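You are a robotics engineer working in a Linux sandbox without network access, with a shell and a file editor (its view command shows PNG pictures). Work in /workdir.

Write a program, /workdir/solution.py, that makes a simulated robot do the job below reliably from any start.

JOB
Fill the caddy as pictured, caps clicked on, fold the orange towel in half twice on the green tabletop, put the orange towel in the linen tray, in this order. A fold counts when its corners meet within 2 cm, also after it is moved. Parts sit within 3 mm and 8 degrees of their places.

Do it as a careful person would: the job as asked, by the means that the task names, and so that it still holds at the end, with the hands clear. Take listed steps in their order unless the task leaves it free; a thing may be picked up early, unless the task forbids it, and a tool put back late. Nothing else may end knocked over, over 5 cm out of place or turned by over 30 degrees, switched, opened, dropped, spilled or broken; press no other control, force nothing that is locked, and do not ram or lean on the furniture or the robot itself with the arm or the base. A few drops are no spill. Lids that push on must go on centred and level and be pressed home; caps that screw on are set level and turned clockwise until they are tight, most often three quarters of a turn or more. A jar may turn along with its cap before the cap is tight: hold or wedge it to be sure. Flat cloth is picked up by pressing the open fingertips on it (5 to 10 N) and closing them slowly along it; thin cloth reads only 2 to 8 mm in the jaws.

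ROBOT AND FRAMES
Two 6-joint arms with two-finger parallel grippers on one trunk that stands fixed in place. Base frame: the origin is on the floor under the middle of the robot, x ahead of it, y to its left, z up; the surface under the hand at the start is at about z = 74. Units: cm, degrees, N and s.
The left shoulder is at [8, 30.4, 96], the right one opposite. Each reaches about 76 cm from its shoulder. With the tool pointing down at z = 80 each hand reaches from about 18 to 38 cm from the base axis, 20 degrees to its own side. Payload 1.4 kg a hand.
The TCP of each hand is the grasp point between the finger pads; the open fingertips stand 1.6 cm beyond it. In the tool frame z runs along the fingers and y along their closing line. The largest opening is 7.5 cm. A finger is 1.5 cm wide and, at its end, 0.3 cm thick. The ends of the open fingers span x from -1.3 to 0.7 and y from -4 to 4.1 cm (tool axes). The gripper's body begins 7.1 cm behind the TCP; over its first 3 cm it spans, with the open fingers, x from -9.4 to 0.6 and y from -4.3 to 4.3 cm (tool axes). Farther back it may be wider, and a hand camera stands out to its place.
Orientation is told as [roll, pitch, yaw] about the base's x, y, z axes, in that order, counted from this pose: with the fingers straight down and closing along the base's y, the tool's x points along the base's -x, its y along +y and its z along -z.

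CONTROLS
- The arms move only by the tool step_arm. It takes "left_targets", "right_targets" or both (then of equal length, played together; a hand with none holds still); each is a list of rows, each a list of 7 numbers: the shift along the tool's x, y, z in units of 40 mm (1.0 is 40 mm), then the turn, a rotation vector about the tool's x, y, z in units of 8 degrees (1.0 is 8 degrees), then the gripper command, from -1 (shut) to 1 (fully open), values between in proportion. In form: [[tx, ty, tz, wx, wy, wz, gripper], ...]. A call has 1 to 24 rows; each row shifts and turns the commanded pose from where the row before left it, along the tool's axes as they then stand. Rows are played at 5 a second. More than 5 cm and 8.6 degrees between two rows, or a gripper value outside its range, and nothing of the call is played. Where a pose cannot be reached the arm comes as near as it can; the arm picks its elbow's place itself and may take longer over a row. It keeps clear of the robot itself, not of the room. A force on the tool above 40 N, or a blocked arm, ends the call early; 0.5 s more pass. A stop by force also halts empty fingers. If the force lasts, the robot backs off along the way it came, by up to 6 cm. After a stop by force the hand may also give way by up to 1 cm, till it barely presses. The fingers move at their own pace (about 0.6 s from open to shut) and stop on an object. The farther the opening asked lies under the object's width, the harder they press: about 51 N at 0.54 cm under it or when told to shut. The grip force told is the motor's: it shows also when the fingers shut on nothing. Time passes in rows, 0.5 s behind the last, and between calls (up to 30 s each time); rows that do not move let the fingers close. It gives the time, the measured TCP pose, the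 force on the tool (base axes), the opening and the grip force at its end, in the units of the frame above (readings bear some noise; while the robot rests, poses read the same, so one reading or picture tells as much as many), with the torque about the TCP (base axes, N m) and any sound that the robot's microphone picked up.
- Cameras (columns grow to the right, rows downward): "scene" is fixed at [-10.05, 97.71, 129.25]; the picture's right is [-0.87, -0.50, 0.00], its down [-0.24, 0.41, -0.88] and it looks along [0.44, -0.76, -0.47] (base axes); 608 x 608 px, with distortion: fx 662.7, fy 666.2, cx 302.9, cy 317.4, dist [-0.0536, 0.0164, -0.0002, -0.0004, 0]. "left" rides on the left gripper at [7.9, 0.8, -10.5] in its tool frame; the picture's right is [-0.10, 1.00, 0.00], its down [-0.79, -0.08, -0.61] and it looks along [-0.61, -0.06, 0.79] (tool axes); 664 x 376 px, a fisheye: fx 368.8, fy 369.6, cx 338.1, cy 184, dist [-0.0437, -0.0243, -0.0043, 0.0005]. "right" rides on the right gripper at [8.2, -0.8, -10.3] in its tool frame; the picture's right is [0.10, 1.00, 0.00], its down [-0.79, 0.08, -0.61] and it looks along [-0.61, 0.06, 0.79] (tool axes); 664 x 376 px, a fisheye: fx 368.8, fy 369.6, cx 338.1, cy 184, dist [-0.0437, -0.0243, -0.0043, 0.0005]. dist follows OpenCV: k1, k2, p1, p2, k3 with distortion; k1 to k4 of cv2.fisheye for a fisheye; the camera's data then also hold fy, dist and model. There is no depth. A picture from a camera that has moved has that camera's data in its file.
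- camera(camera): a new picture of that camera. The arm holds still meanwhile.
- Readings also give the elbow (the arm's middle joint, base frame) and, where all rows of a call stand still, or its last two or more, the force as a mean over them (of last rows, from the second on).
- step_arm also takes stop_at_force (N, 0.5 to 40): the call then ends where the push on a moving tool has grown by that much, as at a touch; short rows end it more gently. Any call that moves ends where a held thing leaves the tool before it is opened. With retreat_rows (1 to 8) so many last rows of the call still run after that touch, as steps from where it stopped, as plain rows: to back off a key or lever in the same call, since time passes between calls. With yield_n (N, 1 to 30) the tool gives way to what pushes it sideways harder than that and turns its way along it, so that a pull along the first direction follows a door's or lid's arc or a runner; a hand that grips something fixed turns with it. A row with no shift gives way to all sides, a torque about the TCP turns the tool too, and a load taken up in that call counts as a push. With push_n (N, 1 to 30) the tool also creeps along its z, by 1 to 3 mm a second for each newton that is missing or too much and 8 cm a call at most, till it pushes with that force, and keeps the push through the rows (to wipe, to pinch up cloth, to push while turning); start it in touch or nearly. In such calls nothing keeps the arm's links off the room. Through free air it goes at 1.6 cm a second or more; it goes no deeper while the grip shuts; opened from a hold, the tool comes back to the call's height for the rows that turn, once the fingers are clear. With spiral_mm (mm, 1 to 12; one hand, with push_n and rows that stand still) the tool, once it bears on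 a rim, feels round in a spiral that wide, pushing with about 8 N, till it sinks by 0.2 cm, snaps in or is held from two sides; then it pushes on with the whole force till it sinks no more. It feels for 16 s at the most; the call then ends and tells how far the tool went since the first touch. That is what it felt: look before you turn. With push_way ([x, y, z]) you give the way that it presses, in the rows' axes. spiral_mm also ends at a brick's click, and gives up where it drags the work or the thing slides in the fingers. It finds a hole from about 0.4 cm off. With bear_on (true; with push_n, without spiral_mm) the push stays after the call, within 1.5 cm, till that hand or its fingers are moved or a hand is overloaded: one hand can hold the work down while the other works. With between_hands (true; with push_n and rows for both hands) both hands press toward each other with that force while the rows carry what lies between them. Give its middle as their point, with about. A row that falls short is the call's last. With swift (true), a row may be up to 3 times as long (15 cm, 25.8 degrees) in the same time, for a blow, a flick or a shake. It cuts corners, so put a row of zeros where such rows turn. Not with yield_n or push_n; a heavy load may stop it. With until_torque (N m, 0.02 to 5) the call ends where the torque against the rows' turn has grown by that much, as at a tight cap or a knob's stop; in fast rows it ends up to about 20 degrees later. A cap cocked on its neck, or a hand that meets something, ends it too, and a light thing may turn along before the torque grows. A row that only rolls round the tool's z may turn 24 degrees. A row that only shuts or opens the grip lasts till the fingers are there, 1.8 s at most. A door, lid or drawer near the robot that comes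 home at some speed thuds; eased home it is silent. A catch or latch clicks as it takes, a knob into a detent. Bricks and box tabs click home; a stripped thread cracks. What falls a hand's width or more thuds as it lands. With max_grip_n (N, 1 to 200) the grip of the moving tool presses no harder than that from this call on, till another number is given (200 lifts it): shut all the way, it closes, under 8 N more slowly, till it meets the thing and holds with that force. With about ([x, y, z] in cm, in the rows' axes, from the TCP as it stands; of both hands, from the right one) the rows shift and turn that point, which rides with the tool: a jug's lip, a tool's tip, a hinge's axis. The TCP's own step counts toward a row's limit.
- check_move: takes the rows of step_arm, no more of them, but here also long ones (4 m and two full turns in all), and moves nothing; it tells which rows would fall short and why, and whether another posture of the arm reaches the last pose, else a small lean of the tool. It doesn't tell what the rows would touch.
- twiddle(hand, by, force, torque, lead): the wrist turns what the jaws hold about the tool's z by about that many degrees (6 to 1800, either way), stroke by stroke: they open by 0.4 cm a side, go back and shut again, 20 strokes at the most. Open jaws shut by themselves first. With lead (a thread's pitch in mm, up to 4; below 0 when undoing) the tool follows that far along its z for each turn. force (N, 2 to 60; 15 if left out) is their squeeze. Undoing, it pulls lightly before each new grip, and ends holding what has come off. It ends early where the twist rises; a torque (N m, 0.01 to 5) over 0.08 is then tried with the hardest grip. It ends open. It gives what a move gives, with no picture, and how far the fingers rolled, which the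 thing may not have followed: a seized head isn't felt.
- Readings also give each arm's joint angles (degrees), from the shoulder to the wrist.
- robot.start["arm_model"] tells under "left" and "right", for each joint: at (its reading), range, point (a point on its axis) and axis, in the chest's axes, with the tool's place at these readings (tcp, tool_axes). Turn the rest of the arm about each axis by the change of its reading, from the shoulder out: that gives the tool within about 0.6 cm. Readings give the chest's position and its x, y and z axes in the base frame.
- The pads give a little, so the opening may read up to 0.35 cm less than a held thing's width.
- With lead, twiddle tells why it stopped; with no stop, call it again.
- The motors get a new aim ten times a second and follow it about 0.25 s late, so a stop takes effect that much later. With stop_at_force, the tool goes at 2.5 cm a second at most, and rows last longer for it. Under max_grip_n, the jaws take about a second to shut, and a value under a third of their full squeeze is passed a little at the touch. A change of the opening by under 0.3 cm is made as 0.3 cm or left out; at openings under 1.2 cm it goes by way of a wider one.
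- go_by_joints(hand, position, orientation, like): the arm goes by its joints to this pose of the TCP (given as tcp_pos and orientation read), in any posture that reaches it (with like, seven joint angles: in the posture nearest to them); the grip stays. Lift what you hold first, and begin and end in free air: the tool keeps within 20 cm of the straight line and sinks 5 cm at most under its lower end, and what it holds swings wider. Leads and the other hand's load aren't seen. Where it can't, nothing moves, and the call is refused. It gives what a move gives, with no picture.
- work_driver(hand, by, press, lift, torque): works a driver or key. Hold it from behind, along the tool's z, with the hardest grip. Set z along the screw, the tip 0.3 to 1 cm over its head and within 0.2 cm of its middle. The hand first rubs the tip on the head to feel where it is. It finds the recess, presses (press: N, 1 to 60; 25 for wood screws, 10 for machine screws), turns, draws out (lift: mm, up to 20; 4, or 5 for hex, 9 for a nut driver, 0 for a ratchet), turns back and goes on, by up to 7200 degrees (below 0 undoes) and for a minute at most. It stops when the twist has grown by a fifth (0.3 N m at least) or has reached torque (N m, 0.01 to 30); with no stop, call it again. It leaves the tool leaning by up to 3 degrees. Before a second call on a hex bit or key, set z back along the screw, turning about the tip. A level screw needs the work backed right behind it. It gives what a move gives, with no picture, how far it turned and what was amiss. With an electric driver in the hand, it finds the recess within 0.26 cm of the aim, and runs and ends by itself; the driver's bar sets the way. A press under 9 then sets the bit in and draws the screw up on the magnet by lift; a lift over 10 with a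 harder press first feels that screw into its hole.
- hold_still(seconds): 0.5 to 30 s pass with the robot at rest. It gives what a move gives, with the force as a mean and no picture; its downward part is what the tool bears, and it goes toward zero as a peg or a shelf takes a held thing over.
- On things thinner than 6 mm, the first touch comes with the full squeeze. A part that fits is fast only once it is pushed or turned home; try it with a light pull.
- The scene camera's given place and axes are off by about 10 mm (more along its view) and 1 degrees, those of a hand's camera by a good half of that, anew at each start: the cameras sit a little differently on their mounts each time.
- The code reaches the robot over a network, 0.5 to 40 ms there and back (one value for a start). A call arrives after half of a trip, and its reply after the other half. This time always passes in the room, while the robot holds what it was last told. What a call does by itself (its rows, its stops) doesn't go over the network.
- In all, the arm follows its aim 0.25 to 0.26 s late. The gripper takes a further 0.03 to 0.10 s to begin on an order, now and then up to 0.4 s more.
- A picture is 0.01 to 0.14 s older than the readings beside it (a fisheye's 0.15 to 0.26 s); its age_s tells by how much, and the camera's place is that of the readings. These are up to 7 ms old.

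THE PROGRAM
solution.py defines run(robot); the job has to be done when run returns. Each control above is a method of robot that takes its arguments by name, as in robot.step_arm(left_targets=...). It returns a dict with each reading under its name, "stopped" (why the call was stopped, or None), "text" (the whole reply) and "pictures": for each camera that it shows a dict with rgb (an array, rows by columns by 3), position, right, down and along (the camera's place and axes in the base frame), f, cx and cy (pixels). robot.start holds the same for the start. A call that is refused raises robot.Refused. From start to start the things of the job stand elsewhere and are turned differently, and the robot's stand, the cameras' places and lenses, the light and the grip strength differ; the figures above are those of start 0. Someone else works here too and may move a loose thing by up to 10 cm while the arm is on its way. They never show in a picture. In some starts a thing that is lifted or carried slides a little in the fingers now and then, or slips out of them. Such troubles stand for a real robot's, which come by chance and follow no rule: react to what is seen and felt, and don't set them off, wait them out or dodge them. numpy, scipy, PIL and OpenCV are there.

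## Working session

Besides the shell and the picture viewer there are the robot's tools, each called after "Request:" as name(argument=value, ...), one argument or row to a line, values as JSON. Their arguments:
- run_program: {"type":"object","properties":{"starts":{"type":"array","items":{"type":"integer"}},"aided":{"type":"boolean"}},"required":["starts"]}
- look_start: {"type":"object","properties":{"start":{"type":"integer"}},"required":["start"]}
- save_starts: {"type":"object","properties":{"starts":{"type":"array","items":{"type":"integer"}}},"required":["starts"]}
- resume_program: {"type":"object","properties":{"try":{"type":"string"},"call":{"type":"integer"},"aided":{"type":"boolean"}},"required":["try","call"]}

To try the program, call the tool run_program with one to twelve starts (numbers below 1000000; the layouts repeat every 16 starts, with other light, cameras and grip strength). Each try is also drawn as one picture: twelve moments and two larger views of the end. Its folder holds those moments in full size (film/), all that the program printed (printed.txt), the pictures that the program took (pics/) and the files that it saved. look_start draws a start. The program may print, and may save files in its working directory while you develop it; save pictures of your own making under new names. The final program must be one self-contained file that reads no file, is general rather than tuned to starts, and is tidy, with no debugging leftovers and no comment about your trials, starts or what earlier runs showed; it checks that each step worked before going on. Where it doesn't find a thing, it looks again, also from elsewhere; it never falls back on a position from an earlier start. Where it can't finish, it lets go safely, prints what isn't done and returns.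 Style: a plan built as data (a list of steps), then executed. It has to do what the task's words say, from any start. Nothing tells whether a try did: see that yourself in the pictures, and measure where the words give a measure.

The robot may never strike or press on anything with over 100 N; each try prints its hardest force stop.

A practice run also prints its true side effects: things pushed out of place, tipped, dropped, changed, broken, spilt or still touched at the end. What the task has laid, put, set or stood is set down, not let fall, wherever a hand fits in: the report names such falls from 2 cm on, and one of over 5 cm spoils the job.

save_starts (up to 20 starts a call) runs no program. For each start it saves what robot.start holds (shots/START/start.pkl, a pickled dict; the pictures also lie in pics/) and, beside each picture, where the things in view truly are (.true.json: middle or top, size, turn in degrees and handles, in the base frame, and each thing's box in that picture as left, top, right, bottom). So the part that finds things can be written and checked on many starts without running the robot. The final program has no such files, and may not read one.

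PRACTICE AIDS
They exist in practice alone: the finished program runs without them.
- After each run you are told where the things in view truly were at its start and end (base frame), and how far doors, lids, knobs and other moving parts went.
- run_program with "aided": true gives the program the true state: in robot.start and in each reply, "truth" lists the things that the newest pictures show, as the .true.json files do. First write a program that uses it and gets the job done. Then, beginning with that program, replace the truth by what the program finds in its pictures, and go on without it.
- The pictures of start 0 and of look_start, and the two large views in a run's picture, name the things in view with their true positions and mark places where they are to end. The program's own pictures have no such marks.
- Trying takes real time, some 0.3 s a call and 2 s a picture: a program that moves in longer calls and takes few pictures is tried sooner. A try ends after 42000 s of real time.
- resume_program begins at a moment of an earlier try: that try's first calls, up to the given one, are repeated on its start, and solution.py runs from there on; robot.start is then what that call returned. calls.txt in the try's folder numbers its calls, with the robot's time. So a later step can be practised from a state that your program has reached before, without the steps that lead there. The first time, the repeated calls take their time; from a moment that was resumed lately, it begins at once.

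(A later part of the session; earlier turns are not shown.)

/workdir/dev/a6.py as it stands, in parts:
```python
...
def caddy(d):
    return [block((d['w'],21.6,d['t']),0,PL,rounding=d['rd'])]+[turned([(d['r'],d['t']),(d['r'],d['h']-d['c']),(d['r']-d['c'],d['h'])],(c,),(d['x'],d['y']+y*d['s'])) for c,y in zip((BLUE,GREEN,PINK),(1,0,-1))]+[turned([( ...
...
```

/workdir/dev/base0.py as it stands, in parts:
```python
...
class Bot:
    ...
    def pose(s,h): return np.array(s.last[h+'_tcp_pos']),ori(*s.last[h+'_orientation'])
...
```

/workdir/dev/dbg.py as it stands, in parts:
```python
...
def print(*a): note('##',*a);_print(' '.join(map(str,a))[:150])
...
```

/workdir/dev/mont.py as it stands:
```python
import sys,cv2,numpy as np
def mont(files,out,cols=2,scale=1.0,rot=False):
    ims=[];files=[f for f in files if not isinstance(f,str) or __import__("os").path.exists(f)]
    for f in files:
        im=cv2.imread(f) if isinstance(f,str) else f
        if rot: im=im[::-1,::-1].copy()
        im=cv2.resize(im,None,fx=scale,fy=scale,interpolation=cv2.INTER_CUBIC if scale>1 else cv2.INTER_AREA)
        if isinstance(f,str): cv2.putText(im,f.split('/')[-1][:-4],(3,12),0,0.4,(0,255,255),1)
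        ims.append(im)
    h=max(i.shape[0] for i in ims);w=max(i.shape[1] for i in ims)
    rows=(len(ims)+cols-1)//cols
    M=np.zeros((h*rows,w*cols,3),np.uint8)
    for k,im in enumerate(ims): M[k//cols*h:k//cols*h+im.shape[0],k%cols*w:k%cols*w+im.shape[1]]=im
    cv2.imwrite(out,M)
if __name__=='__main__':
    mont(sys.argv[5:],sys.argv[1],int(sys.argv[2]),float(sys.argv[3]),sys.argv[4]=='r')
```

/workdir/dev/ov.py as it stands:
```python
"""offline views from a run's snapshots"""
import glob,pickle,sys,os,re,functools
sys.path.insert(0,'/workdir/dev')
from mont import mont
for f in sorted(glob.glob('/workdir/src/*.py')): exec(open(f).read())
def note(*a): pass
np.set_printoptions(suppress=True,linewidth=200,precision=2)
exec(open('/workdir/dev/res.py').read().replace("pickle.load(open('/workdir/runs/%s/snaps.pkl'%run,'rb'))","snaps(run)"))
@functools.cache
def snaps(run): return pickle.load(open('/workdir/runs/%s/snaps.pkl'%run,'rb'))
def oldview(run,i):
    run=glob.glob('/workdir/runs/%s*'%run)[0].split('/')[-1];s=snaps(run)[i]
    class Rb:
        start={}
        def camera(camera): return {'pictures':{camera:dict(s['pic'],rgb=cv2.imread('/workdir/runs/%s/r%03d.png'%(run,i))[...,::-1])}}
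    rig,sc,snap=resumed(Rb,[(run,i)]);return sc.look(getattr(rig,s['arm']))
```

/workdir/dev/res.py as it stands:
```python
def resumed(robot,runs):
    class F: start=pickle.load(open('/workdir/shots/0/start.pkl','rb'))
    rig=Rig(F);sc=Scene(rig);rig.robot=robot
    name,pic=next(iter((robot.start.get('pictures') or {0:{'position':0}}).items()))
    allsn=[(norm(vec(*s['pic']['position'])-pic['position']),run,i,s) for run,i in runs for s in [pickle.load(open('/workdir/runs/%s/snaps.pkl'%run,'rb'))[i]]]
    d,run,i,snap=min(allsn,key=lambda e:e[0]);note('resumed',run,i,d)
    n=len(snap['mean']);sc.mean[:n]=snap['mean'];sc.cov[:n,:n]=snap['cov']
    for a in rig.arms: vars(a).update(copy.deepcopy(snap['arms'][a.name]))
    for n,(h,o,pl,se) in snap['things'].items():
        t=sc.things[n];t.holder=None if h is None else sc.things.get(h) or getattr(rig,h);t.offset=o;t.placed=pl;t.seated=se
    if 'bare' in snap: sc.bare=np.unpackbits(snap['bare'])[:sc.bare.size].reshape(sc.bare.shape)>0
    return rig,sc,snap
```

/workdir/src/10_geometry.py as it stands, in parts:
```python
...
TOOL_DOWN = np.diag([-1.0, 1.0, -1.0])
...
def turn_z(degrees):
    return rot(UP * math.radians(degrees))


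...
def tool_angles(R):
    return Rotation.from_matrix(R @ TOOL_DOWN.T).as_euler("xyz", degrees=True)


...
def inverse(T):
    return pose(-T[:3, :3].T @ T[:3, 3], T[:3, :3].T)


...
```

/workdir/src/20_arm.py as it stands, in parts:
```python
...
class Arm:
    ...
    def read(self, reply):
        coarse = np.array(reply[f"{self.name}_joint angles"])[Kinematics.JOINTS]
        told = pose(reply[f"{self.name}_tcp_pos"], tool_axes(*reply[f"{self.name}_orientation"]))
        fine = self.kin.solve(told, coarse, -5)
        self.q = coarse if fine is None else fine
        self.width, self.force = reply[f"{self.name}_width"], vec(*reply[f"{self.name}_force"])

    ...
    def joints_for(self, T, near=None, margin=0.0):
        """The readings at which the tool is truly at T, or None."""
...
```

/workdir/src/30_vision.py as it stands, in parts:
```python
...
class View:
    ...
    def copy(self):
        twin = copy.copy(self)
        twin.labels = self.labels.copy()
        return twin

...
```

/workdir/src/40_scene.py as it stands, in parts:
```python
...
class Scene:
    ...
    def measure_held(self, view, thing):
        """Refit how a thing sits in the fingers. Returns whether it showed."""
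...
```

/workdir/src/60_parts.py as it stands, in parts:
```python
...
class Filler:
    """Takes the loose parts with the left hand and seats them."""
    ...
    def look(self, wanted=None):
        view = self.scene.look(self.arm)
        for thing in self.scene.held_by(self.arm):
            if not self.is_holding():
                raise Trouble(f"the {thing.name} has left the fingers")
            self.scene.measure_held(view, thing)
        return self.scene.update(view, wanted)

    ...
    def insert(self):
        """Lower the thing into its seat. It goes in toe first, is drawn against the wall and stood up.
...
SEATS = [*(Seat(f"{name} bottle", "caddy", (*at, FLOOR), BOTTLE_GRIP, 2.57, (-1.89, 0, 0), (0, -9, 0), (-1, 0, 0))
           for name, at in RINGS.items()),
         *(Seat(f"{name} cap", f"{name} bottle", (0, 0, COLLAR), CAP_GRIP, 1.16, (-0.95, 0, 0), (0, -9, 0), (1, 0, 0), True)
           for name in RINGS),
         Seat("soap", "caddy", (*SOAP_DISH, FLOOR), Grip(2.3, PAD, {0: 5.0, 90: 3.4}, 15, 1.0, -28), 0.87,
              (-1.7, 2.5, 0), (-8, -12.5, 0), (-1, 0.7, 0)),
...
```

```bash
cd /workdir && grep -n "HOLDER" src/35_things.py; sed -n 1,60p src/35_things.py; cat src/50_reach.py; grep -h -A1 "STEP stand the coin\|STEP put the coin" runs/0[78]*/log.txt | grep took | cut -c1-100; python3 - <<'E'
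import cv2,sys
sys.path.insert(0,'dev')
from mont import mont
ims=[]
for R,ks in (('089_start76',(110,111,112,113,157,158,159)),('088_start72',(101,102,103,337,338))):
  for k in ks:
    im=cv2.imread('runs/%s/r%03d.png'%(R,k))[::-1,::-1][130:290,230:430]
    im=cv2.resize(im,None,fx=2.4,fy=2.4,interpolation=cv2.INTER_CUBIC);cv2.putText(im,R[-2:]+' r%d'%k,(3,16),0,0.6,(0,255,255),1);ims.append(im)
mont(ims,'v/m.png',4,1.0)
E
```

```text
55:HOLDER_FOOT = 3.0
56:HOLDER = [block((2.7, 0.9, 2.4), 0.4, []), block((4.0, HOLDER_FOOT, 0.02), 0.38, METAL)]
57:ROUGH_HOLDER = [HOLDER[1], block((1.5, 0.1, 1.5), 1.2, (YELLOW, WOOD))]
58:EMPTY_HOLDER = [block((3.0, 0.9, 1.0), 0.4, []), HOLDER[1]]
102:               Thing("coin holder", HOLDER, 180, ROUGH_HOLDER), Thing("coin", COIN, 180), Thing("tray", TRAY, 180)]
# ---------------------------------------------------------------- the things of the job

WHITE = (PALE, GREY)
METAL = (PALE, GREY, DARK, WOOD, OTHER, YELLOW)
FLOOR = 0.8
COLOURS = {"blue": BLUE, "green": GREEN, "pink": PINK}
RINGS = {"blue": (3.3, 7.19), "green": (3.3, 0.98), "pink": (3.3, -5.23)}
MUG_RING, SOAP_DISH, BRUSH_DISH, SLOT = (-3.0, 7.77), (-3.17, 1.63), (-3.17, -5.06), (3.23, -9.7)
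COLLAR = 9.04


def bottle_shape(colour):
    return [turned([(1.85, 0), (1.89, 0.05), (1.89, 3.3)], [colour]),
            turned([(1.92, 3.3), (1.92, 7.08)], WHITE),
            turned([(1.89, 7.08), (1.89, 7.71), (1.31, 8.48)], [colour]),
            turned([(1.34, 8.8), (1.34, COLLAR)], [colour]),
            turned([(0.89, 8.48), (0.89, 10.04), (0.76, 10.2)], [colour])]


def cap_shape(colour):
    return [turned([(1.35, 0), (1.35, 1.87), (1.23, 2.0)], [colour])]


def ring_shape(colour, at=(0, 0)):
    return [turned([(2.365, FLOOR), (2.365, 3.37)], [colour], at)]


def disc(radius, thickness, colours):
    """A coin about its middle, its faces looking along y."""
    angles = np.arange(24) * np.pi / 12
    return Piece([(radius * math.sin(a), y, radius * math.cos(a)) for a in angles
                  for y in (-thickness / 2, thickness / 2)], colours, 0.15)


@functools.lru_cache(maxsize=64)
def finger_shape(width):
    """Both fingers in the tool's frame."""
    shape = []
    for side in (1, -1):
        def level(z, front, back, thickness):
            return [(front, side * width / 2, z), (front, side * (width / 2 + thickness), z),
                    (back, side * width / 2, z), (back, side * (width / 2 + 0.15), z)]

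        tip, knee, root = level(1.65, 0.47, -0.71, 0.28), level(-0.62, 0.45, -2.49, 0.69), level(-3, 0.45, -3.93, 1.61)
        shape += [Piece(tip + knee, [DARK, GREY], 0.15), Piece(knee + root, [DARK, GREY], 0.15),
                  Piece(level(-2.9, 0.55, -4.03, 1.7) + level(-7, 1, -9, 3), [])]
    return shape


MUG = [turned([(2.15, 0), (2.47, 6.95), (2.42, 7.0)], [YELLOW])]
SOAP = [block((3.4, 5.0, 2.17), 0, WHITE, rounding=0.51)]
BRISTLES = (2.2, 6.1, 1.35)
BRUSH = [block(BRISTLES, 1.15, []), block((2.4, 6.4, 1.2), 0, METAL + (ORANGE,), rounding=0.3)]
ROUGH_BRUSH = [block((2.3, 6.2, 2.4), 0, METAL + (ORANGE,), rounding=0.3), block((1, 1, 0.5), 0.3, (WOOD, YELLOW))]
HOLDER_FOOT = 3.0
HOLDER = [block((2.7, 0.9, 2.4), 0.4, []), block((4.0, HOLDER_FOOT, 0.02), 0.38, METAL)]
ROUGH_HOLDER = [HOLDER[1], block((1.5, 0.1, 1.5), 1.2, (YELLOW, WOOD))]
EMPTY_HOLDER = [block((3.0, 0.9, 1.0), 0.4, []), HOLDER[1]]
COIN = [disc(1.3, 0.22, (YELLOW, WOOD, OTHER))]
CADDY = [block((12.37, 21.6, 0.585), FLOOR - 0.585, WHITE, rounding=0.29),
# ---------------------------------------------------------------- room for the hand

CRUISE = 90.0


@functools.lru_cache(maxsize=32)
def finger_points(opening):
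    points = []
    for z in np.arange(1.65, -6.5, -0.8):
        back = np.interp(-z, (-1.65, 0.62, 2.9, 4.9, 5.6), (-0.75, -2.55, -4.7, -7.7, -9.6))
        thickness = np.interp(-z, (-1.65, 0.62, 3.0, 6.0), (0.3, 0.7, 1.6, 2.4))
        for x in np.linspace(back, 0.55, 2 + int(0.55 - back)):
            outer = opening / 2 + np.interp(x, (back, 0.55), (0.3 + 0.25 * thickness, thickness))
            points += [(x, side * y, z) for side in (1, -1) for y in (opening / 2, outer)]
    return np.array(points)


def clearance(scene, T, opening, between=()):
    """How near the hand at T comes to anything but the table. The fingers may touch what is between them."""
    body = apply(T, HAND_BODY)
    points = np.vstack([body, apply(T, finger_points(round(opening, 1)))])
    gaps = [from_trunk(points) - 0.5, body[:, 2].min() - TABLE_Z - 0.8]
    if scene.caddy.found:
        local = apply(inverse(scene.caddy.pose()), points)
        gaps.append(np.maximum(0.8 * (7.5 + 0.73 * local[:, 2] - local[:, 0]), -34 - local[:, 1]).min())
    for thing in scene.things.values():
        if thing.found and not isinstance(thing.holder, Arm):
            local = apply(inverse(thing.pose()), body if thing in between else points)
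            local = local[np.linalg.norm(local, axis=1) < 18]
            low = 2.1 if thing is scene.caddy else 0.0
            gaps += [piece.gap(local).min() for piece in thing.shape if len(local) and piece.high[2] > low]
    return min(gaps)


def bulk(arm, q):
    """Balls that make up an arm at these joint angles: their middles and radii."""
    T, joints, _ = arm.kin.chain(q)
    hand = apply(T, np.vstack([HAND_BODY, finger_points(5.0)[::4]]))
    links = np.vstack([np.linspace(joints[i], joints[i + 1], count) for i, count in ((2, 9), (3, 3), (4, 3))])
    return np.vstack([hand, links]), np.r_[np.zeros(len(hand)), np.full(len(links), 4.5)]


def apart(arm, T, other, q=None):
    """How far an arm with its hand at T keeps from the other arm."""
    joints = arm.joints_for(T)
    if joints is None:
        return -math.inf
    (mine, sizes), (theirs, their_sizes) = bulk(arm, joints), bulk(other, other.here if q is None else q)
    return (cdist(mine, theirs) - sizes[:, None] - their_sizes).min()


def facing(arm, point):
    """The hand's most natural yaw at a point."""
    return float(np.clip(0.6 * bearing(point - arm.kin.points[0]), -45, 45))


def in_line_of_sight(scene, eye, point):
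    """Whether neither the robot nor a tall thing stands between an eye and a point."""
    rays = unit(point + np.array([(0, 0, 0), (0, 0, TABLE_Z - point[2])]) - eye)
    solids = [(piece, np.eye(4)) for piece in FURNITURE]
    solids += [(piece, thing.pose()) for thing in scene.things.values() if thing.found and thing.height > 5
               and not isinstance(thing.holder, Arm) and norm((thing.pose()[:3, 3] - point)[:2]) > 2 for piece in thing.shape[:3]]
    return all(piece.entry(apply(inverse(T), eye), rays @ T[:3, :3]).min() > norm(point - eye) for piece, T in solids)


def vantage(scene, arm, point, height, pitch=-5.0, yaw=None):
    """A free pose, with the TCP at a height, from which the hand's camera has a point well in view."""
    yaw = facing(arm, point) if yaw is None else yaw
    choices = itertools.product((0, 15, -15, 30, -30, 50, -50, 75, -75, 100, -100), (0, 10, -10, -20, 20), (25, 18, 32), (0, 4))
    hidden = []
    for turn, lean, angle, rise in sorted(choices, key=lambda c: abs(c[0]) + 1.5 * abs(c[1]) + 2 * abs(c[2] - 25) + 6 * c[3]):
        R = tool_axes(0, pitch + lean, yaw + turn)
        eye, ray = R @ arm.mount[:3, 3], R @ vec(-math.sin(math.radians(angle)), 0, math.cos(math.radians(angle)))
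        if ray[2] < -0.3:
            T = pose(point - eye - ray * (point[2] - eye[2] - height - rise) / ray[2], R)
            clear = in_line_of_sight(scene, T[:3, 3] + eye, point)
            if (clear or not hidden) and clearance(scene, T, WIDEST) > 1.5 and arm.reaches(T):
                if clear:
                    return T
                hidden.append(T)
    if not hidden:
        raise Trouble(f"the {arm.name} hand finds no place to look at {point.round()} from")
    return hidden[0]


# A grip: the height of the point taken on the thing, that point in the tool's frame, the jaws' width for each
# turn of the hand against the thing (None: any turn), the squeeze, the room beside the fingers, the best pitch.
Grip = namedtuple("Grip", "height point widths force room pitch")

# A hold: the hand's poses in the frames of the thing and of its seat, and the jaws' width on it and before.
Hold = namedtuple("Hold", "pick place width opening gaps cost")


def comfort(gap):
    return float(np.interp(gap, (-1, 0, 0.5, 1.5), (-6, -2, -0.4, 0)))


def choose_hold(scene, arm, thing, grip, base, seat, ways_in, shunned=()):
    """How to take a thing and seat it upright, with the most room for the hand at both ends.

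    ways_in are the poses, in the seat's frame, that the thing passes on its way there.
    """
    thin, lying = thing.name == "coin", thing.pose()
    between = (thing, thing.holder, None if base is scene.caddy else base)

    def best(at, turn, roll, pitch, opening, tried=()):
        ranked, upright = [], bearing(at[:3, 0])
        for yaw in range(-120, 121, 10) if turn is None else [wrap(upright + turn)]:
            R = tool_axes(roll, pitch, yaw)
            T = pose(apply(at, (0, 0, grip.height)) - R @ grip.point, R)
            gap = clearance(scene, T, opening, between)
            repeats = sum(math.degrees(norm(rotvec(R @ other.T))) < 14 for other in tried)
            hidden = at is lying and not in_line_of_sight(scene, apply(T, arm.mount[:3, 3]) + 3 * UP, at[:3, 3] + UP)
            cost = abs(wrap(yaw - facing(arm, at[:3, 3]))) / 150 + 0.8 * repeats + 0.5 * hidden - comfort(gap)
            ranked.append((cost, gap, T))
        for cost, gap, T in sorted(ranked, key=lambda entry: entry[0]):
            passed = [shifted(T, 5 * UP)] if at is lying else [at @ way @ inverse(at) @ T for way in ways_in]
            if gap > -0.6 and arm.reaches(T, *passed, margin=3.0):
                least = min(gap, clearance(scene, passed[-1], opening, between))
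                return cost + comfort(gap) - comfort(least), least, inverse(at) @ T
        return math.inf, None, None

    def cheapest(entries):
        return min(entries, key=lambda entry: entry[0])

    def taken(turns, width, roll, pitches):
        entries = []
        for room, turn, pitch in itertools.product((grip.room, 0.55 * grip.room), turns, pitches):
            opening = min(WIDEST, width + 2 * room)
            cost, gap, T = best(lying, turn, roll, pitch, opening, shunned)
            entries.append((cost + 0.6 * (grip.room - room) + abs(pitch - grip.pitch) / 120, gap, T, opening))
        return cheapest(entries)

    options, pitches = [], range(30, -51, -5)
    any_way = taken((0, 180), grip.widths[0], 0, pitches) if thin else None
    for (turn, width), pitch in itertools.product(grip.widths.items(), pitches):
        turns = [None] if turn is None else [turn, turn + 180]
        for roll in range(-12, 13, 3) if thin else (0, 8, -8) if turn else (0,):
            cost, gap, place = cheapest(best(seat, way, roll, pitch, width + 0.5) for way in turns)
            if place is not None:
                pick = any_way or taken(turns, width, roll, [pitch])
                cost += pick[0] + abs(pitch - grip.pitch) / 120 + abs(roll) / 30 + 0.3 * bool(turn)
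                options.append((cost, Hold(pick[2], place, width, pick[3], (pick[1], gap), cost)))
    cost, hold = min(options, key=lambda entry: entry[0], default=(math.inf, None))
    return hold if cost < math.inf else None


def free_spots(scene, thing):
    """Places on the table that are easy to reach, the clearest first."""
    others = np.array([other.pose()[:3, 3] for other in scene.things.values() if other.found and other is not thing])
    others = np.vstack([others, apply(scene.caddy.pose(), lattice((-6, 6), (-11, 11), (0, 0), 4))])
    spots = lattice((30, 42), (10, 50), (TABLE_Z, TABLE_Z), 2.0)
    room = np.linalg.norm((spots[:, None] - others)[..., :2], axis=2).min(axis=1)
    worth = np.minimum(room, 11) - 0.1 * np.linalg.norm(spots - thing.pose()[:3, 3], axis=1)
    return [spots[i] for i in np.argsort(-worth) if scene.may_lie_at(spots[i] + (-3, 3, 0))]
  [179 c707] took 2.92 [4.41 6.28 0.38] [ -0.27  -5.08 -24.7 ] [-0.   -5.   -1.38] [ 0.    0.09 -0.1
  [110 c314] took 2.92 [6.49 3.49 0.43] [ 0.24 -5.14 32.53] [ 0.   -5.    0.34] [ 0.01 -0.12 -0.19]
  [126 c373] took 0.96 [4.16 6.74 0.43] [ 0.22 -5.06 33.71] [ 0.   -5.    0.38] [ 0.07 -0.09 -0.05]
  [109 c316] took 0.9 [2.41 3.72 0.25] [ -0.22   5.08 -10.36] [-0.    5.   -0.66] [-0.16  0.05  0.07
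  [135 c466] took 2.95 [3.68 2.41 0.25] [ -0.16   5.47 -11.7 ] [-0.    5.   -0.65] [-0.07  0.04 -0.1
  [106 c303] took 0.91 [3.26 1.94 0.25] [ -0.08  -4.6  -19.8 ] [ 0.   -5.    0.93] [-0.08  0.    0.0
  [156 c568] took 2.93 [1.57 3.69 0.34] [ -0.15  -9.6  -19.51] [  0.   -10.     0.92] [-0.24  0.08 -
  [106 c295] took 2.94 [1.16 1.61 0.44] [  0.08   0.25 -10.7 ] [ 0.    0.   -0.77] [-0.24  0.02 -0.1
  [181 c674] took 2.94 [1.6  1.16 0.44] [  1.85   1.48 -11.22] [ 0.    0.   -0.67] [-0.01 -0.05 -0.2
  [121 c350] took 2.94 [2.52 3.72 0.42] [0.02 5.16 2.43] [ 0.    5.   -0.84] [ 0.   -0.06 -0.11]
  [164 c580] took 2.96 [3.54 2.52 0.43] [1.14 5.32 1.89] [ 0.    5.   -0.84] [-0.07  0.21 -0.36]
  [98 c270] took 2.94 [5.39 4.43 0.48] [ -0.56  -5.12 -25.15] [ 0.   -5.    0.44] [-0.06  0.07 -0.09
  [173 c719] took 2.94 [4.4  5.39 0.48] [ -0.07  -5.51 -24.35] [ 0.  -5.   0.4] [-0.02  0.13 -0.22]
  [139 c399] took 0.93 [4.33 2.53 0.19] [-0.41 -6.   -2.03] [ 0.   -5.   -0.52] [0.29 0.04 0.06]
  [175 c577] took 2.96 [2.44 4.33 0.18] [ 0.99 -4.52 -2.34] [-0.   -5.   -0.52] [-0.1  -0.06 -0.25]
  [106 c298] took 2.95 [6.85 3.27 0.19] [ 0.7  -5.68 11.47] [-0.   -5.   -0.23] [ 0.15  0.05 -0.33]
  [166 c661] took 2.95 [3.16 6.85 0.2 ] [-0.04 -5.3  10.44] [-0.   -5.   -0.22] [ 0.06 -0.04 -0.19]
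  [111 c317] took 2.94 [6.27 1.38 0.2 ] [ 0.39 -4.95 -1.4 ] [-0.   -5.    1.16] [-0.07 -0.12 -0.23]
  [169 c634] took 2.94 [1.34 6.27 0.22] [ 0.7  -4.99  0.19] [ 0.   -5.    1.16] [-0.02 -0.02 -0.1 ]
  [102 c290] took 0.93 [7.58 2.13 0.32] [ -0.32  -4.59 -23.24] [ 0.   -5.    1.12] [ 0.17 -0.    0.0
  [149 c422] took 2.95 [7.58 3.65 0.24] [-1.48 -3.19 18.66] [-0.   -5.    0.65] [-0.21 -0.11 -0.39]
  [186 c602] took 2.95 [3.65 8.   0.24] [ 0.03 -5.06 18.05] [-0.   -5.    0.68] [-0.19 -0.03 -0.42]
  [143 c412] took 0.9 [7.58 4.96 0.28] [  0.29  -4.92 -31.14] [ 0.  -5.  -0.2] [0.05 0.06 0.1 ]
  [180 c597] took 0.9 [4.66 8.17 0.28] [  0.39  -6.07 -30.04] [ 0.   -5.   -0.21] [ 0.11 -0.09  0.08
  [112 c321] took 2.94 [7.09 3.46 0.28] [  0.11  -9.7  -19.65] [  0.   -10.    -0.29] [-0.01  0.03 -
  [157 c562] took 2.94 [3.8  7.3  0.27] [ -0.4  -10.51 -18.13] [  0.   -10.    -0.33] [-0.05  0.03 -
  [126 c357] took 2.95 [1.97 5.25 0.42] [ 0.03 -4.76 36.47] [ 0.   -5.   -0.33] [-0.15  0.03 -0.17]
  [217 c854] took 2.95 [4.74 1.97 0.42] [-0.06 -4.9  36.36] [ 0.   -5.   -0.33] [-0.38  0.16 -0.2 ]
  [103 c294] took 2.92 [4.28 3.18 0.19] [ 0.34 -4.9   0.3 ] [-0.   -5.    0.07] [-0.08 -0.1  -0.1 ]
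  [215 c884] took 2.92 [3.21 4.55 0.19] [-0.01 -5.61  0.38] [ 0.   -5.    0.13] [ 0.11 -0.14 -0.35]
```

View /workdir/v/m.png

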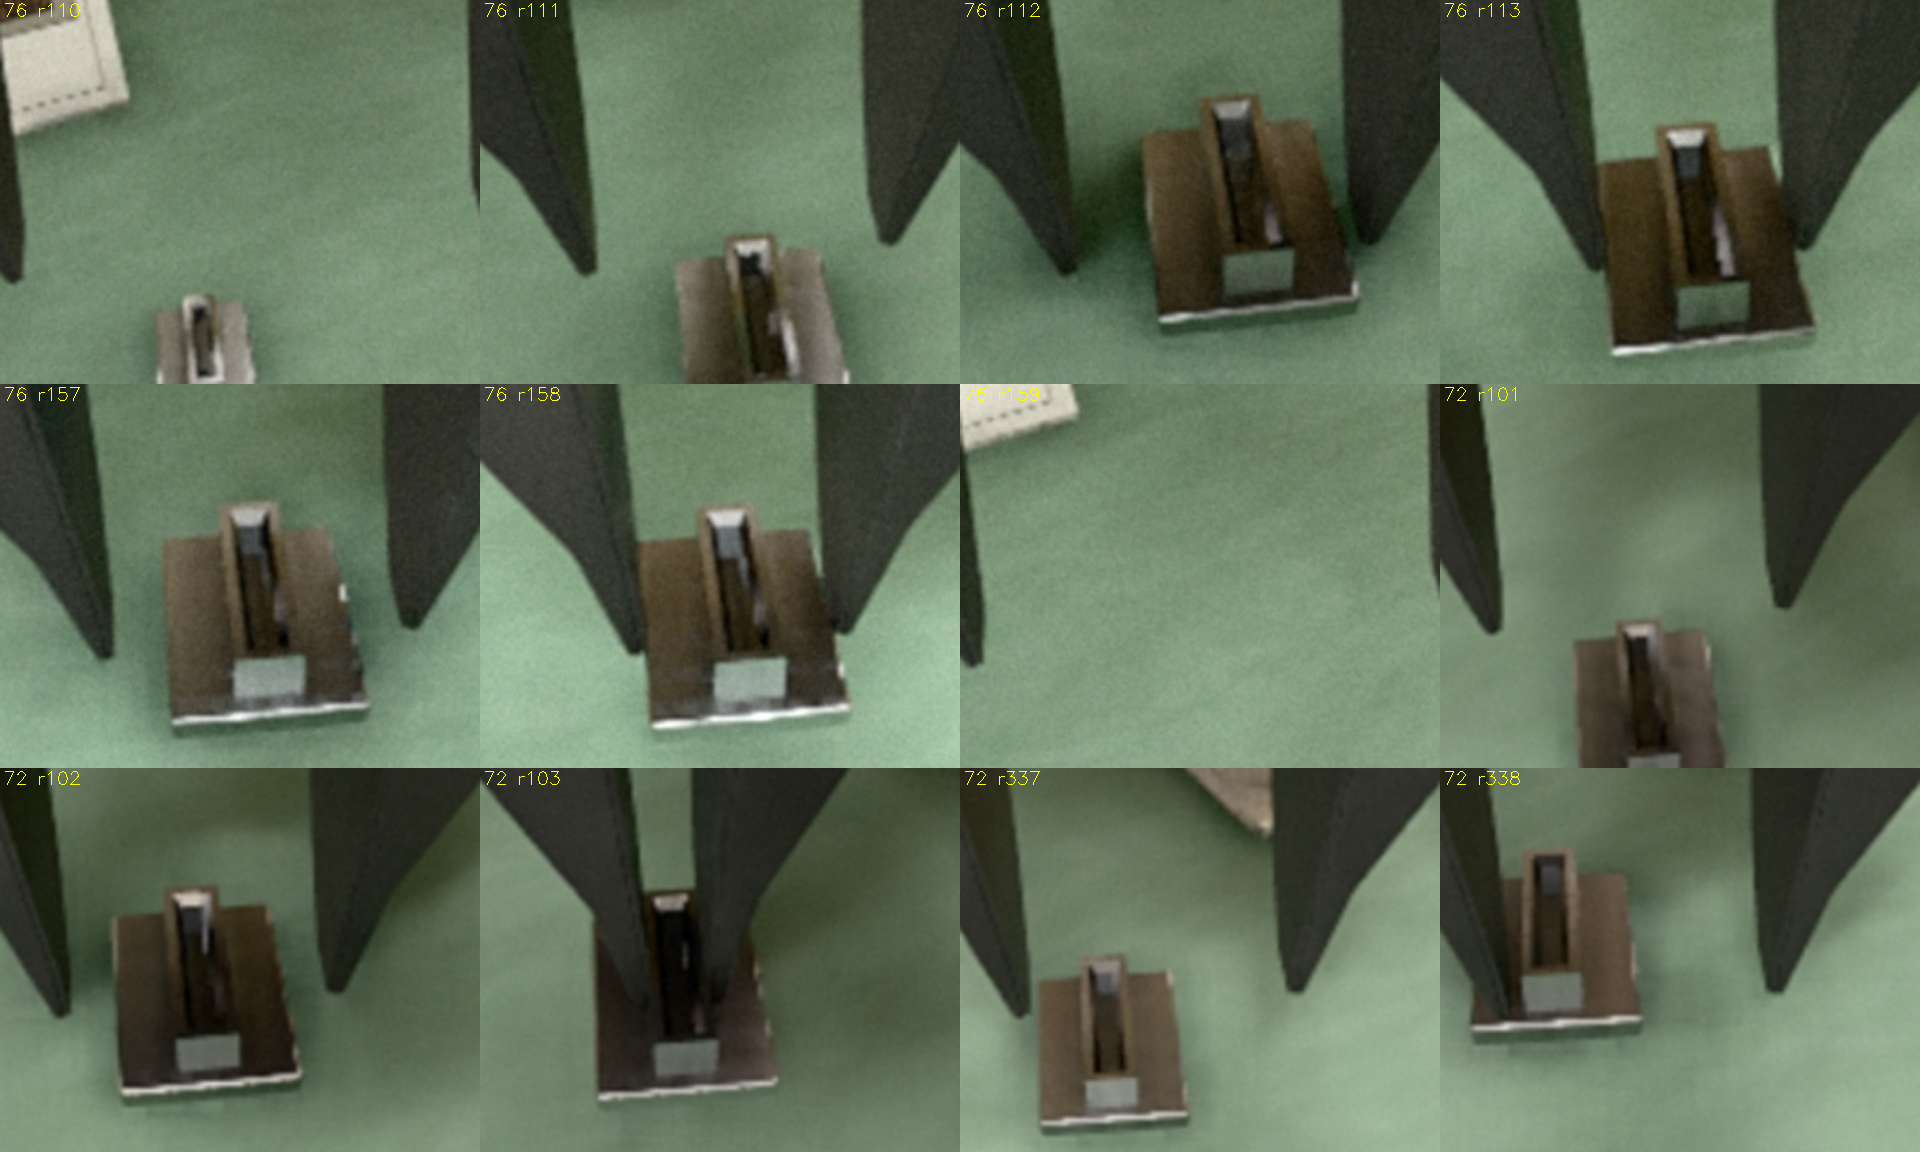

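```bash
cd /workdir && grep -c "took" runs/0*/log.txt | awk -F: '{s+=$2} END{print s" lifts"}'; grep "## " runs/0*/log.txt | grep -v "left: \[" | sed 's/.*## //; s/\[.*//; s/row [0-9]*/row/' | sort | uniq -c | sort -rn | head -50; grep "thud" runs/0*/log.txt | cut -c1-140 | head -20; grep -n "def room" -B22 -A22 src/40_scene.py
```

```text
372 lifts
     32 coin holder: it does not show where it was
     11 coin holder: the hand has no room to take it
      9 brush: it does not go in
      8 TROUBLE the arm did not follow
      7 soap: it does not go in
      7 coin: it does not go in
      7 brush: the left hand cannot reach 
      7 brush: the hand has no room to take and seat the brush
      7 blue cap: the arm did not follow
      6 coin holder: the fingers missed it
      5 spread the towel: the arm did not follow
      5 put the towel in the tray: the towel has been moved
      5 put the coin holder back: the coin holder could not be moved
      5 fold the towel again: the towel's edges do not meet
      4 mug: it has been moved
      4 green cap: the arm did not follow
      3 green cap: it does not show where it was
      3 green bottle: it does not show where it was
      3 coin holder: stopped in row (left hand): the held thing left the tool; the commanded pose is now the measured one
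      3 brush: stopped in row (left hand): the held thing left the tool; the commanded pose is now the measured one
      3 TROUBLE the right hand cannot reach 
      2 spread the towel: the towel will not spread
      2 soap: stopped in row (left hand): the held thing left the tool; the commanded pose is now the measured one
      2 put the tray back: the tray does not move
      2 pink cap: it does not show where it was
      2 mug: it does not show where it was
      2 make room for the towel: the coin holder could not be moved
      2 green bottle: the arm did not follow
      2 brush: the arm did not follow
      2 blue bottle: it does not show where it was
      2 TROUBLE 
      1 stand the coin holder aside: the coin holder could not be moved
      1 spread the towel: the towel has been moved
      1 spread the towel: the right hand gets no hold of the towel
      1 spread the towel: the left hand gets no hold of the towel
      1 spread the towel: the left hand cannot reach 
      1 soap: the arm did not follow
      1 soap: it does not show where it was
      1 pink cap: the fingers missed it
      1 pink cap: it has not clicked
      1 pink cap: it has been moved
      1 green cap: it has been moved
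      1 green bottle: stopped in row (left hand): the held thing left the tool; the commanded pose is now the measured one
      1 green bottle: it sits askew
      1 coin: the fingers missed it
      1 coin: it sits askew
      1 coin holder: it has been moved
      1 brush: it does not show where it was
      1 blue cap: it has been moved
      1 blue cap: it does not show where it was
runs/089_start76/log.txt:  [158 c567] REPLY t 954.8 {'heard': 'thud', 'stopped in row 10 (left hand)': 'the held thing left the tool; the co
18-            thing.index, thing.spot = np.arange(3) + first, self.mean[first:first + 3]
19-
20-    def look(self, arm):
21-        """A new picture from a hand's camera, with that hand's fingers masked."""
22-        view = View(self.rig.robot.camera(camera=arm.name)["pictures"][arm.name])
23-        local, kept = arm.index[15:], math.exp(-arm.travelled / 45)
24-        self.mean[local] *= kept
25-        self.cov[local] *= kept
26-        self.cov[:, local] *= kept
27-        self.cov[local, local] += (1 - kept ** 2) * Arm.SPREADS[15:] ** 2
28-        view.arm, view.pose, arm.travelled = arm, arm.camera(), 0.0
29-        fingers = finger_shape(round(max(arm.width, 0.0), 2))
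30-        if arm.width > 3 and not self.held_by(arm):
31-            self.measure_fingers(view, fingers)
32-        robot = view.cover(fingers, arm.pose(), 5) | view.facing(FURNITURE[:1])
33-        view.labels[robot & view.showing(1 << DARK | 1 << GREY)] = UNSEEN
34-        view.labels[view.cover(fingers, arm.pose(), 1)] = UNSEEN
35-        steep = np.linalg.norm(self.MAP - view.eye, axis=2) < 2 * (view.eye[2] - TABLE_Z)
36-        lying = all(hand.width > 3 for hand in self.rig.arms)
37-        self.bare |= steep & view.showing(1 << TABLE | lying << ORANGE, view.labels_at(view.project(self.MAP)))
38-        return view
39-
40:    def room(self, without=None):
41-        """A function that tells how far points lie inside the bare table, with one thing thought away."""
42-        free = ndimage.binary_fill_holes(ndimage.binary_opening(self.bare, np.ones((5, 5))))
43-        gaps = ndimage.distance_transform_edt(free) - ndimage.distance_transform_edt(~free) + 0.5 - free
44-        for thing in self.things.values():
45-            if thing.found and thing.holder is None and thing is not without:
46-                local = apply(inverse(thing.pose()), self.MAP.reshape(-1, 3))
47-                gaps = np.min([gaps] + [piece.gap(local - 9 * UP).reshape(gaps.shape) for piece in thing.shape[:2]], axis=0)
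48-
49-        def inside(points):
50-            cells = np.moveaxis(points - self.MAP[0, 0], -1, 0)[1::-1]
51-            return ndimage.map_coordinates(gaps, cells, order=1, mode="nearest")
52-        return inside
53-
54-    def held_by(self, arm):
55-        return [thing for thing in self.things.values() if thing.holder is arm]
56-
57-    def rates(self, view, where, index):
58-        """How the pose at which something appears in a picture changes with the state."""
59-        H, seen = np.zeros((6, len(self.mean))), where()
60-        for i in np.r_[view.arm.index, index].astype(int):
61-            self.mean[i] += 0.01
62-            H[:, i] = difference(view.pose @ inverse(view.arm.camera()) @ where(), seen) / 0.01
```

```bash
cd /workdir && grep "## " runs/0[78]*/log.txt | grep -v "left: \[\|towel" | sed 's/runs.//;s/.log.txt//' | cut -c1-130 | uniq -c -f3 | tail -62; grep -B3 -A6 "## brush" runs/089_start73/log.txt | cut -c1-170 | head -60
```

```text
      1 070_start37:  [57 c168] ## soap: stopped in row 5 (left hand): the held thing left the tool; the commanded pose is now the measure
      2 070_start37:  [179 c707] ## coin holder: the fingers missed it
      1 070_start47:  [98 c275] ## coin holder: it does not show where it was
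      2 070_start47:  [101 c282] ## coin holder: the fingers missed it
      4 070_start47:  [105 c298] ## coin holder: it does not show where it was
      2 070_start47:  [111 c315] ## coin holder: the fingers missed it
      8 070_start47:  [115 c332] ## coin holder: it does not show where it was
      1 070_start47:  [160 c617] ## put the coin holder back: the coin holder could not be moved
      6 070_start47:  [161 c621] ## coin holder: it does not show where it was
      1 070_start47:  [166 c636] ## put the coin holder back: the coin holder could not be moved
      1 072_start45:  [56 c170] ## soap: stopped in row 5 (left hand): the held thing left the tool; the commanded pose is now the measure
      1 072_start45:  [59 c181] ## soap: it does not show where it was
      1 072_start45:  [130 c385] ## coin holder: it does not show where it was
      1 072_start48:  [70 c212] ## mug: it does not show where it was
      1 073_start50:  [64 c189] ## brush: stopped in row 7 (left hand): the held thing left the tool; the commanded pose is now the measur
      1 073_start55:  [47 c139] ## pink cap: the fingers missed it
      1 073_start55:  [48 c148] ## pink cap: it does not show where it was
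      1 073_start55:  [49 c151] ## pink cap: it has been moved
      1 073_start55:  [57 c184] ## pink cap: it has not clicked
      1 073_start55:  [89 c277] ## brush: the left hand cannot reach [56.5 20.7 81.2]
      1 073_start55:  [109 c336] ## brush: it does not go in
      6 073_start55:  [149 c446] ## coin holder: it does not show where it was
      1 073_start55:  [154 c461] ## stand the coin holder aside: the coin holder could not be moved
      6 073_start55:  [189 c685] ## coin holder: it does not show where it was
      1 073_start55:  [194 c700] ## put the coin holder back: the coin holder could not be moved
      1 081_start64:  [63 c181] ## brush: it does not show where it was
      1 081_start64:  [106 c295] ## coin holder: stopped in row 3 (left hand): the held thing left the tool; the commanded pose is now the
      1 081_start70:  [36 c105] ## green cap: it has been moved
      1 081_start70:  [71 c214] ## soap: it does not go in
      1 081_start70:  [72 c217] ## soap: the arm did not follow
      2 086_start65:  [169 c708] ## put the tray back: the tray does not move
      1 086_start67:  [13 c37] ## green bottle: stopped in row 5 (left hand): the held thing left the tool; the commanded pose is now the 
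      1 086_start67:  [49 c145] ## pink cap: it does not show where it was
      1 086_start67:  [79 c235] ## soap: it does not go in
      1 086_start67:  [98 c290] ## brush: the arm did not follow
      1 087_start68:  [64 c183] ## brush: stopped in row 7 (left hand): the held thing left the tool; the commanded pose is now the measur
      1 088_start72:  [11 c34] ## green bottle: it does not show where it was
      1 088_start72:  [338 c1549] ## coin holder: stopped in row 3 (left hand): the held thing left the tool; the commanded pose is now th
      1 088_start72:  [339 c1559] ## coin holder: it has been moved
      1 088_start75:  [9 c25] ## blue bottle: the left hand cannot reach [62.3 39.  82.5]
      2 088_start75:  [77 c225] ## soap: it does not go in
      1 088_start75:  [116 c336] ## mug: it has been moved
      1 089_start73:  [28 c81] ## blue cap: it has been moved
      1 089_start73:  [64 c188] ## brush: the left hand cannot reach [58.7 25.5 85.8]
      1 089_start73:  [69 c202] ## brush: the left hand cannot reach [58.6 25.6 86.1]
      1 089_start73:  [89 c262] ## brush: it does not go in
      1 089_start73:  [94 c279] ## brush: the left hand cannot reach [58.6 25.5 83.7]
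      1 089_start73:  [99 c294] ## brush: the left hand cannot reach [58.6 25.3 85.8]
      1 089_start76:  [11 c33] ## green bottle: it does not show where it was
      2 089_start76:  [11 c33] ## green bottle: the arm did not follow
      1 089_start76:  [28 c88] ## blue cap: it does not show where it was
      1 089_start76:  [87 c256] ## coin: it sits askew
      1 089_start76:  [158 c567] ## coin holder: stopped in row 10 (left hand): the held thing left the tool; the commanded pose is now th
      5 089_start76:  [159 c573] ## coin holder: the hand has no room to take it
      1 089_start76:  [159 c573] ## put the coin holder back: the coin holder could not be moved
      6 089_start76:  [159 c573] ## coin holder: the hand has no room to take it
      1 089_start76:  [159 c573] ## put the coin holder back: the coin holder could not be moved
      2 089_start78:  [3 c12] ## blue bottle: it does not show where it was
      1 089_start78:  [6 c20] ## blue bottle: the arm did not follow
      1 089_start78:  [75 c221] ## soap: it does not go in
      1 089_start79:  [68 c196] ## mug: it has been moved
  [60 c179] check [-0.05  0.05  0.03] 0.7 [1.   0.01 0.01] False
  [60 c179] STEP seat the brush
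  [63 c185] took 2.33 [3.56 1.31 1.37] [ -8.09 -30.05 -20.56] [ -8.   -30.    89.73] [-0.03 -0.03 -0.19]
  [64 c188] ## brush: the left hand cannot reach [58.7 25.5 85.8]
  [68 c199] took 2.13 [1.5  1.86 1.54] [ -7.74 -45.55 -21.17] [ -8.   -45.    89.87] [ 0.47 -0.08 -0.06]
  [69 c202] ## brush: the left hand cannot reach [58.6 25.6 86.1]
  [73 c213] took 2.35 [6.06 0.6  1.63] [  8.55 -25.   -20.92] [  8.   -25.   -90.16] [-0.21 -0.17 -0.59]
  [77 c226] peck [0. 0. 0.] seen [-0.29 -0.08  0.54] 0.7 [-8.4  0.3  2.2]
  [79 c232] peck [ 0.  -0.1  0. ] seen [-0.28 -0.13  0.55] 0.8 [-8.7  0.   1.4]
  [81 c238] peck [0.  0.1 0. ] seen [-0.47  0.05  0.43] 0.8 [-8.7  1.2  1.5]
  [83 c244] peck [0.15 0.   0.  ] seen [-0.31 -0.12  0.56] 1.0 [-9.5  0.1  2.3]
  [85 c250] peck [ 0.15 -0.22  0.  ] seen [ 0.36 -0.2   0.96] 1.0 [-7.9  0.4  3.5]
  [87 c256] peck [0.15 0.22 0.  ] seen [0.19 0.09 1.  ] 1.3 [-9.1  1.1  4.2]
  [89 c262] peck [0.15 0.   0.  ] seen [ 0.54 -0.19  1.19] 1.4 [-13.3   0.7   5.2]
  [89 c262] ## brush: it does not go in
  [93 c274] took 2.31 [3.96 1.31 2.16] [ -7.82 -30.05 -20.49] [ -8.   -30.    89.86] [-0.18 -0.05 -0.09]
  [94 c279] ## brush: the left hand cannot reach [58.6 25.5 83.7]
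  [98 c290] took 2.29 [1.5  1.86 2.34] [ -7.61 -45.19 -20.  ] [ -8.   -45.    89.85] [-0.05 -0.01 -0.08]
  [99 c294] ## brush: the left hand cannot reach [58.6 25.3 85.8]
  [103 c305] took 2.33 [5.85 0.6  2.43] [  8.18 -24.51 -20.63] [  8.   -25.   -90.13] [ 0.04  0.15 -0.24]
  [107 c317] peck [0. 0. 0.] seen [-0.6   0.07  0.21] 1.2 [-10.3  -0.2   1.1]
  [109 c323] peck [ 0.15 -0.1   0.  ] seen [-0.01  0.25  0.09] 0.4 [-10.    0.3   1.9]
  [110 c327] check [ 0.  0. -0.] 0.0 [1. 0. 0.] False
  [110 c327] STEP seat the mug
  [113 c333] took 4.84 [4.62 1.49 0.05] [  0.36 -19.7   -9.2 ] [ -0. -20.  10.] [-0.34 -0.13 -0.27]
```

```bash
cd /workdir && grep -B4 -A6 "\[169 c636\] ASTRAY" runs/089_start79/log.txt | cut -c1-230; grep -B3 -A5 "\[11 c33\] ## green bottle: it does" runs/089_start76/log.txt | cut -c1-200; python3 - <<'E'
exec(open('/workdir/dev/ov.py').read())
def world(run,i):
    s=snaps(run)[i]
    class Rb:
        start={}
        def camera(camera): return {'pictures':{camera:dict(s['pic'],rgb=cv2.imread('/workdir/runs/%s/r%03d.png'%(run,i))[...,::-1])}}
    return resumed(Rb,[(run,i)])
for run,i,name in (('089_start73',64,'brush'),('089_start73',69,'brush'),('089_start73',74,'brush'),('089_start73',94,'brush'),('088_start75',9,'blue bottle')):
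    rig,sc,s=world(run,i);arm=rig.left;th=sc.things[name]
    sc.measure_held(sc.look(arm),th)
    F=Filler(rig,sc);F.seat=[x for x in SEATS if x.thing==name][0];F.thing=th;F.base=sc.caddy
    print(run,i,s['state'] if 0 else '',tool_angles(th.pose()[:3,:3]@TOOL_DOWN),arm.q)
    for yaw in (0,180):
        T=sc.caddy.pose()@pose(F.seat.at)@pose((0,0,3.87),turn_z(yaw))@inverse(th.offset)
        lim=arm.kin.limits.copy();arm.kin.limits=lim+[-15,15];print('  ',yaw,T[:3,3],tool_angles(T[:3,:3]),arm.joints_for(T));arm.kin.limits=lim
print(arm.kin.limits.T)
E
```

```text
  [165 c621] corners left [30. 10.] []
  [166 c623] corners left [40.  5.] [([43.7, 8.9], 0.29, -34, 4), ([47.7, 13.4], 0.69, -37, 7), ([50.4, 14.0], 1.47, -100, 8)]
  [166 c623] s21 one hand 22.6 7.2 86.6 | 23.5 3.9 128.7 | 28.3 1.1 118.7 | 20.8 13.6 82.6 sides 42.2 11.4 38.9 7.8 open 0.11 L 30.2 44.1 97.4 7.52 R 27.6 7.6 133.3 0.28
  [166 c623] trailed 35.5 -4.5 74.3 | 51.8 -41.5 85.9 | 57.0 -28.5 74.3 | 27.6 1.6 74.3 sides 42.1 18.2 42.1 10.0 open 0.48 L 30.2 44.1 97.4 7.52 R 56.3 -37.9 82.9 0.28
  [169 c636] ASTRAY ["left hand out of reach, approached as far as the arm can: row 2 (row 2: the arm would meet the robot's body; short by 0.8 cm and 1.0 degrees)"] [array([ 0.56,  3.44,  1.22, -0.33,  0.47,  0.24])]
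  [169 c636] ## spread the towel: the arm did not follow
  [169 c636] send:414 < play:431 < pinch:1946 < take_tip:2160 < <genexpr>:2168 < take_end:2168 < take_tail:2259 < spread:2302 < attempt:2545
  [169 c636] STEP spread the towel
  [173 c657] corners left [29.  2.] [([26.8, 1.0], 0.22, -46, 15)]
  [174 c659] corners left [26.83  1.05] [([26.5, 1.1], 0.21, -46, 21)]
  [174 c659] pinched left [30.21 -0.63] -94 0 0.32
  [9 c26] peck [0. 0. 0.] seen [ 0.12 -0.01  0.73] 1.1 [-4.6  0.8 -0.2]
  [10 c31] check [-0.13 -0.02  0.07] 0.5 [ 1.   -0.01  0.  ] False
  [10 c31] STEP seat the green bottle
  [11 c33] ## green bottle: it does not show where it was
  [11 c33] ASTRAY ["left hand out of reach, approached as far as the arm can: row 4 (row 4: the arm would meet the robot's body; short by 0.2 cm and 6.0 degrees)"] [array([ -4.85,   3.97,  -2.32,  -1.
  [11 c33] ## green bottle: the arm did not follow
  [11 c33] ASTRAY ["left hand out of reach, approached as far as the arm can: row 1 (row 1: the arm would meet the robot's body; short by 0.3 cm and 6.0 degrees)"] [array([ -5.11,   3.93,  -2.35,  -0.
  [11 c33] ## green bottle: the arm did not follow
  [14 c46] took 3.64 [2.1  1.36 0.47] [ 0.1  -9.74 58.95] [  0.   -10.    -0.08] [-0.2  -0.05 -0.05]
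089_start73 64  [ 0.47  6.4  65.4 ] [13.46 62.64 53.47 38.86 79.82 -6.52]
   0 [58.63 26.55 81.43] [ -0.55 -30.6  -89.92] None
   180 [58.68 25.51 81.43] [ -0.55 -30.6   90.08] None
089_start73 69  [ 0.19  5.83 63.61] [13.62 51.59 82.63  5.77 77.84 -6.  ]
   0 [58.67 26.67 81.68] [  0.32 -45.07 -90.57] None
   180 [58.64 25.6  81.68] [  0.32 -45.07  89.43] None
089_start73 74  [ 1.46 -6.86 72.42] [19.07 68.09 42.65 48.62 99.16 -2.03]
   0 [58.58 26.51 81.05] [  1.02 -26.06 -90.37] [  0.41  70.93  31.32  81.2   65.13 -89.96]
   180 [58.72 25.74 81.05] [  1.02 -26.06  89.63] None
089_start73 94  [-0.64  5.61 65.9 ] [14.36 61.1  56.06 36.9  80.4  -6.1 ]
   0 [58.62 26.73 81.49] [ -1.02 -30.1  -89.97] None
   180 [58.56 25.51 81.49] [ -1.02 -30.1   90.03] None
088_start75 9  [-1.89 -1.91 60.  ] [-8.75 65.6  36.1  51.77 89.73  2.46]
   0 [62.36 39.37 86.51] [ -0.2  -20.42 -49.8 ] None
   180 [62.87 38.72 86.51] [ -0.2  -20.42 130.2 ] None
[[-148.  -88.   19.  -88.    2. -118.]
 [ 173.  118.  175.   88.  178.  118.]]
```

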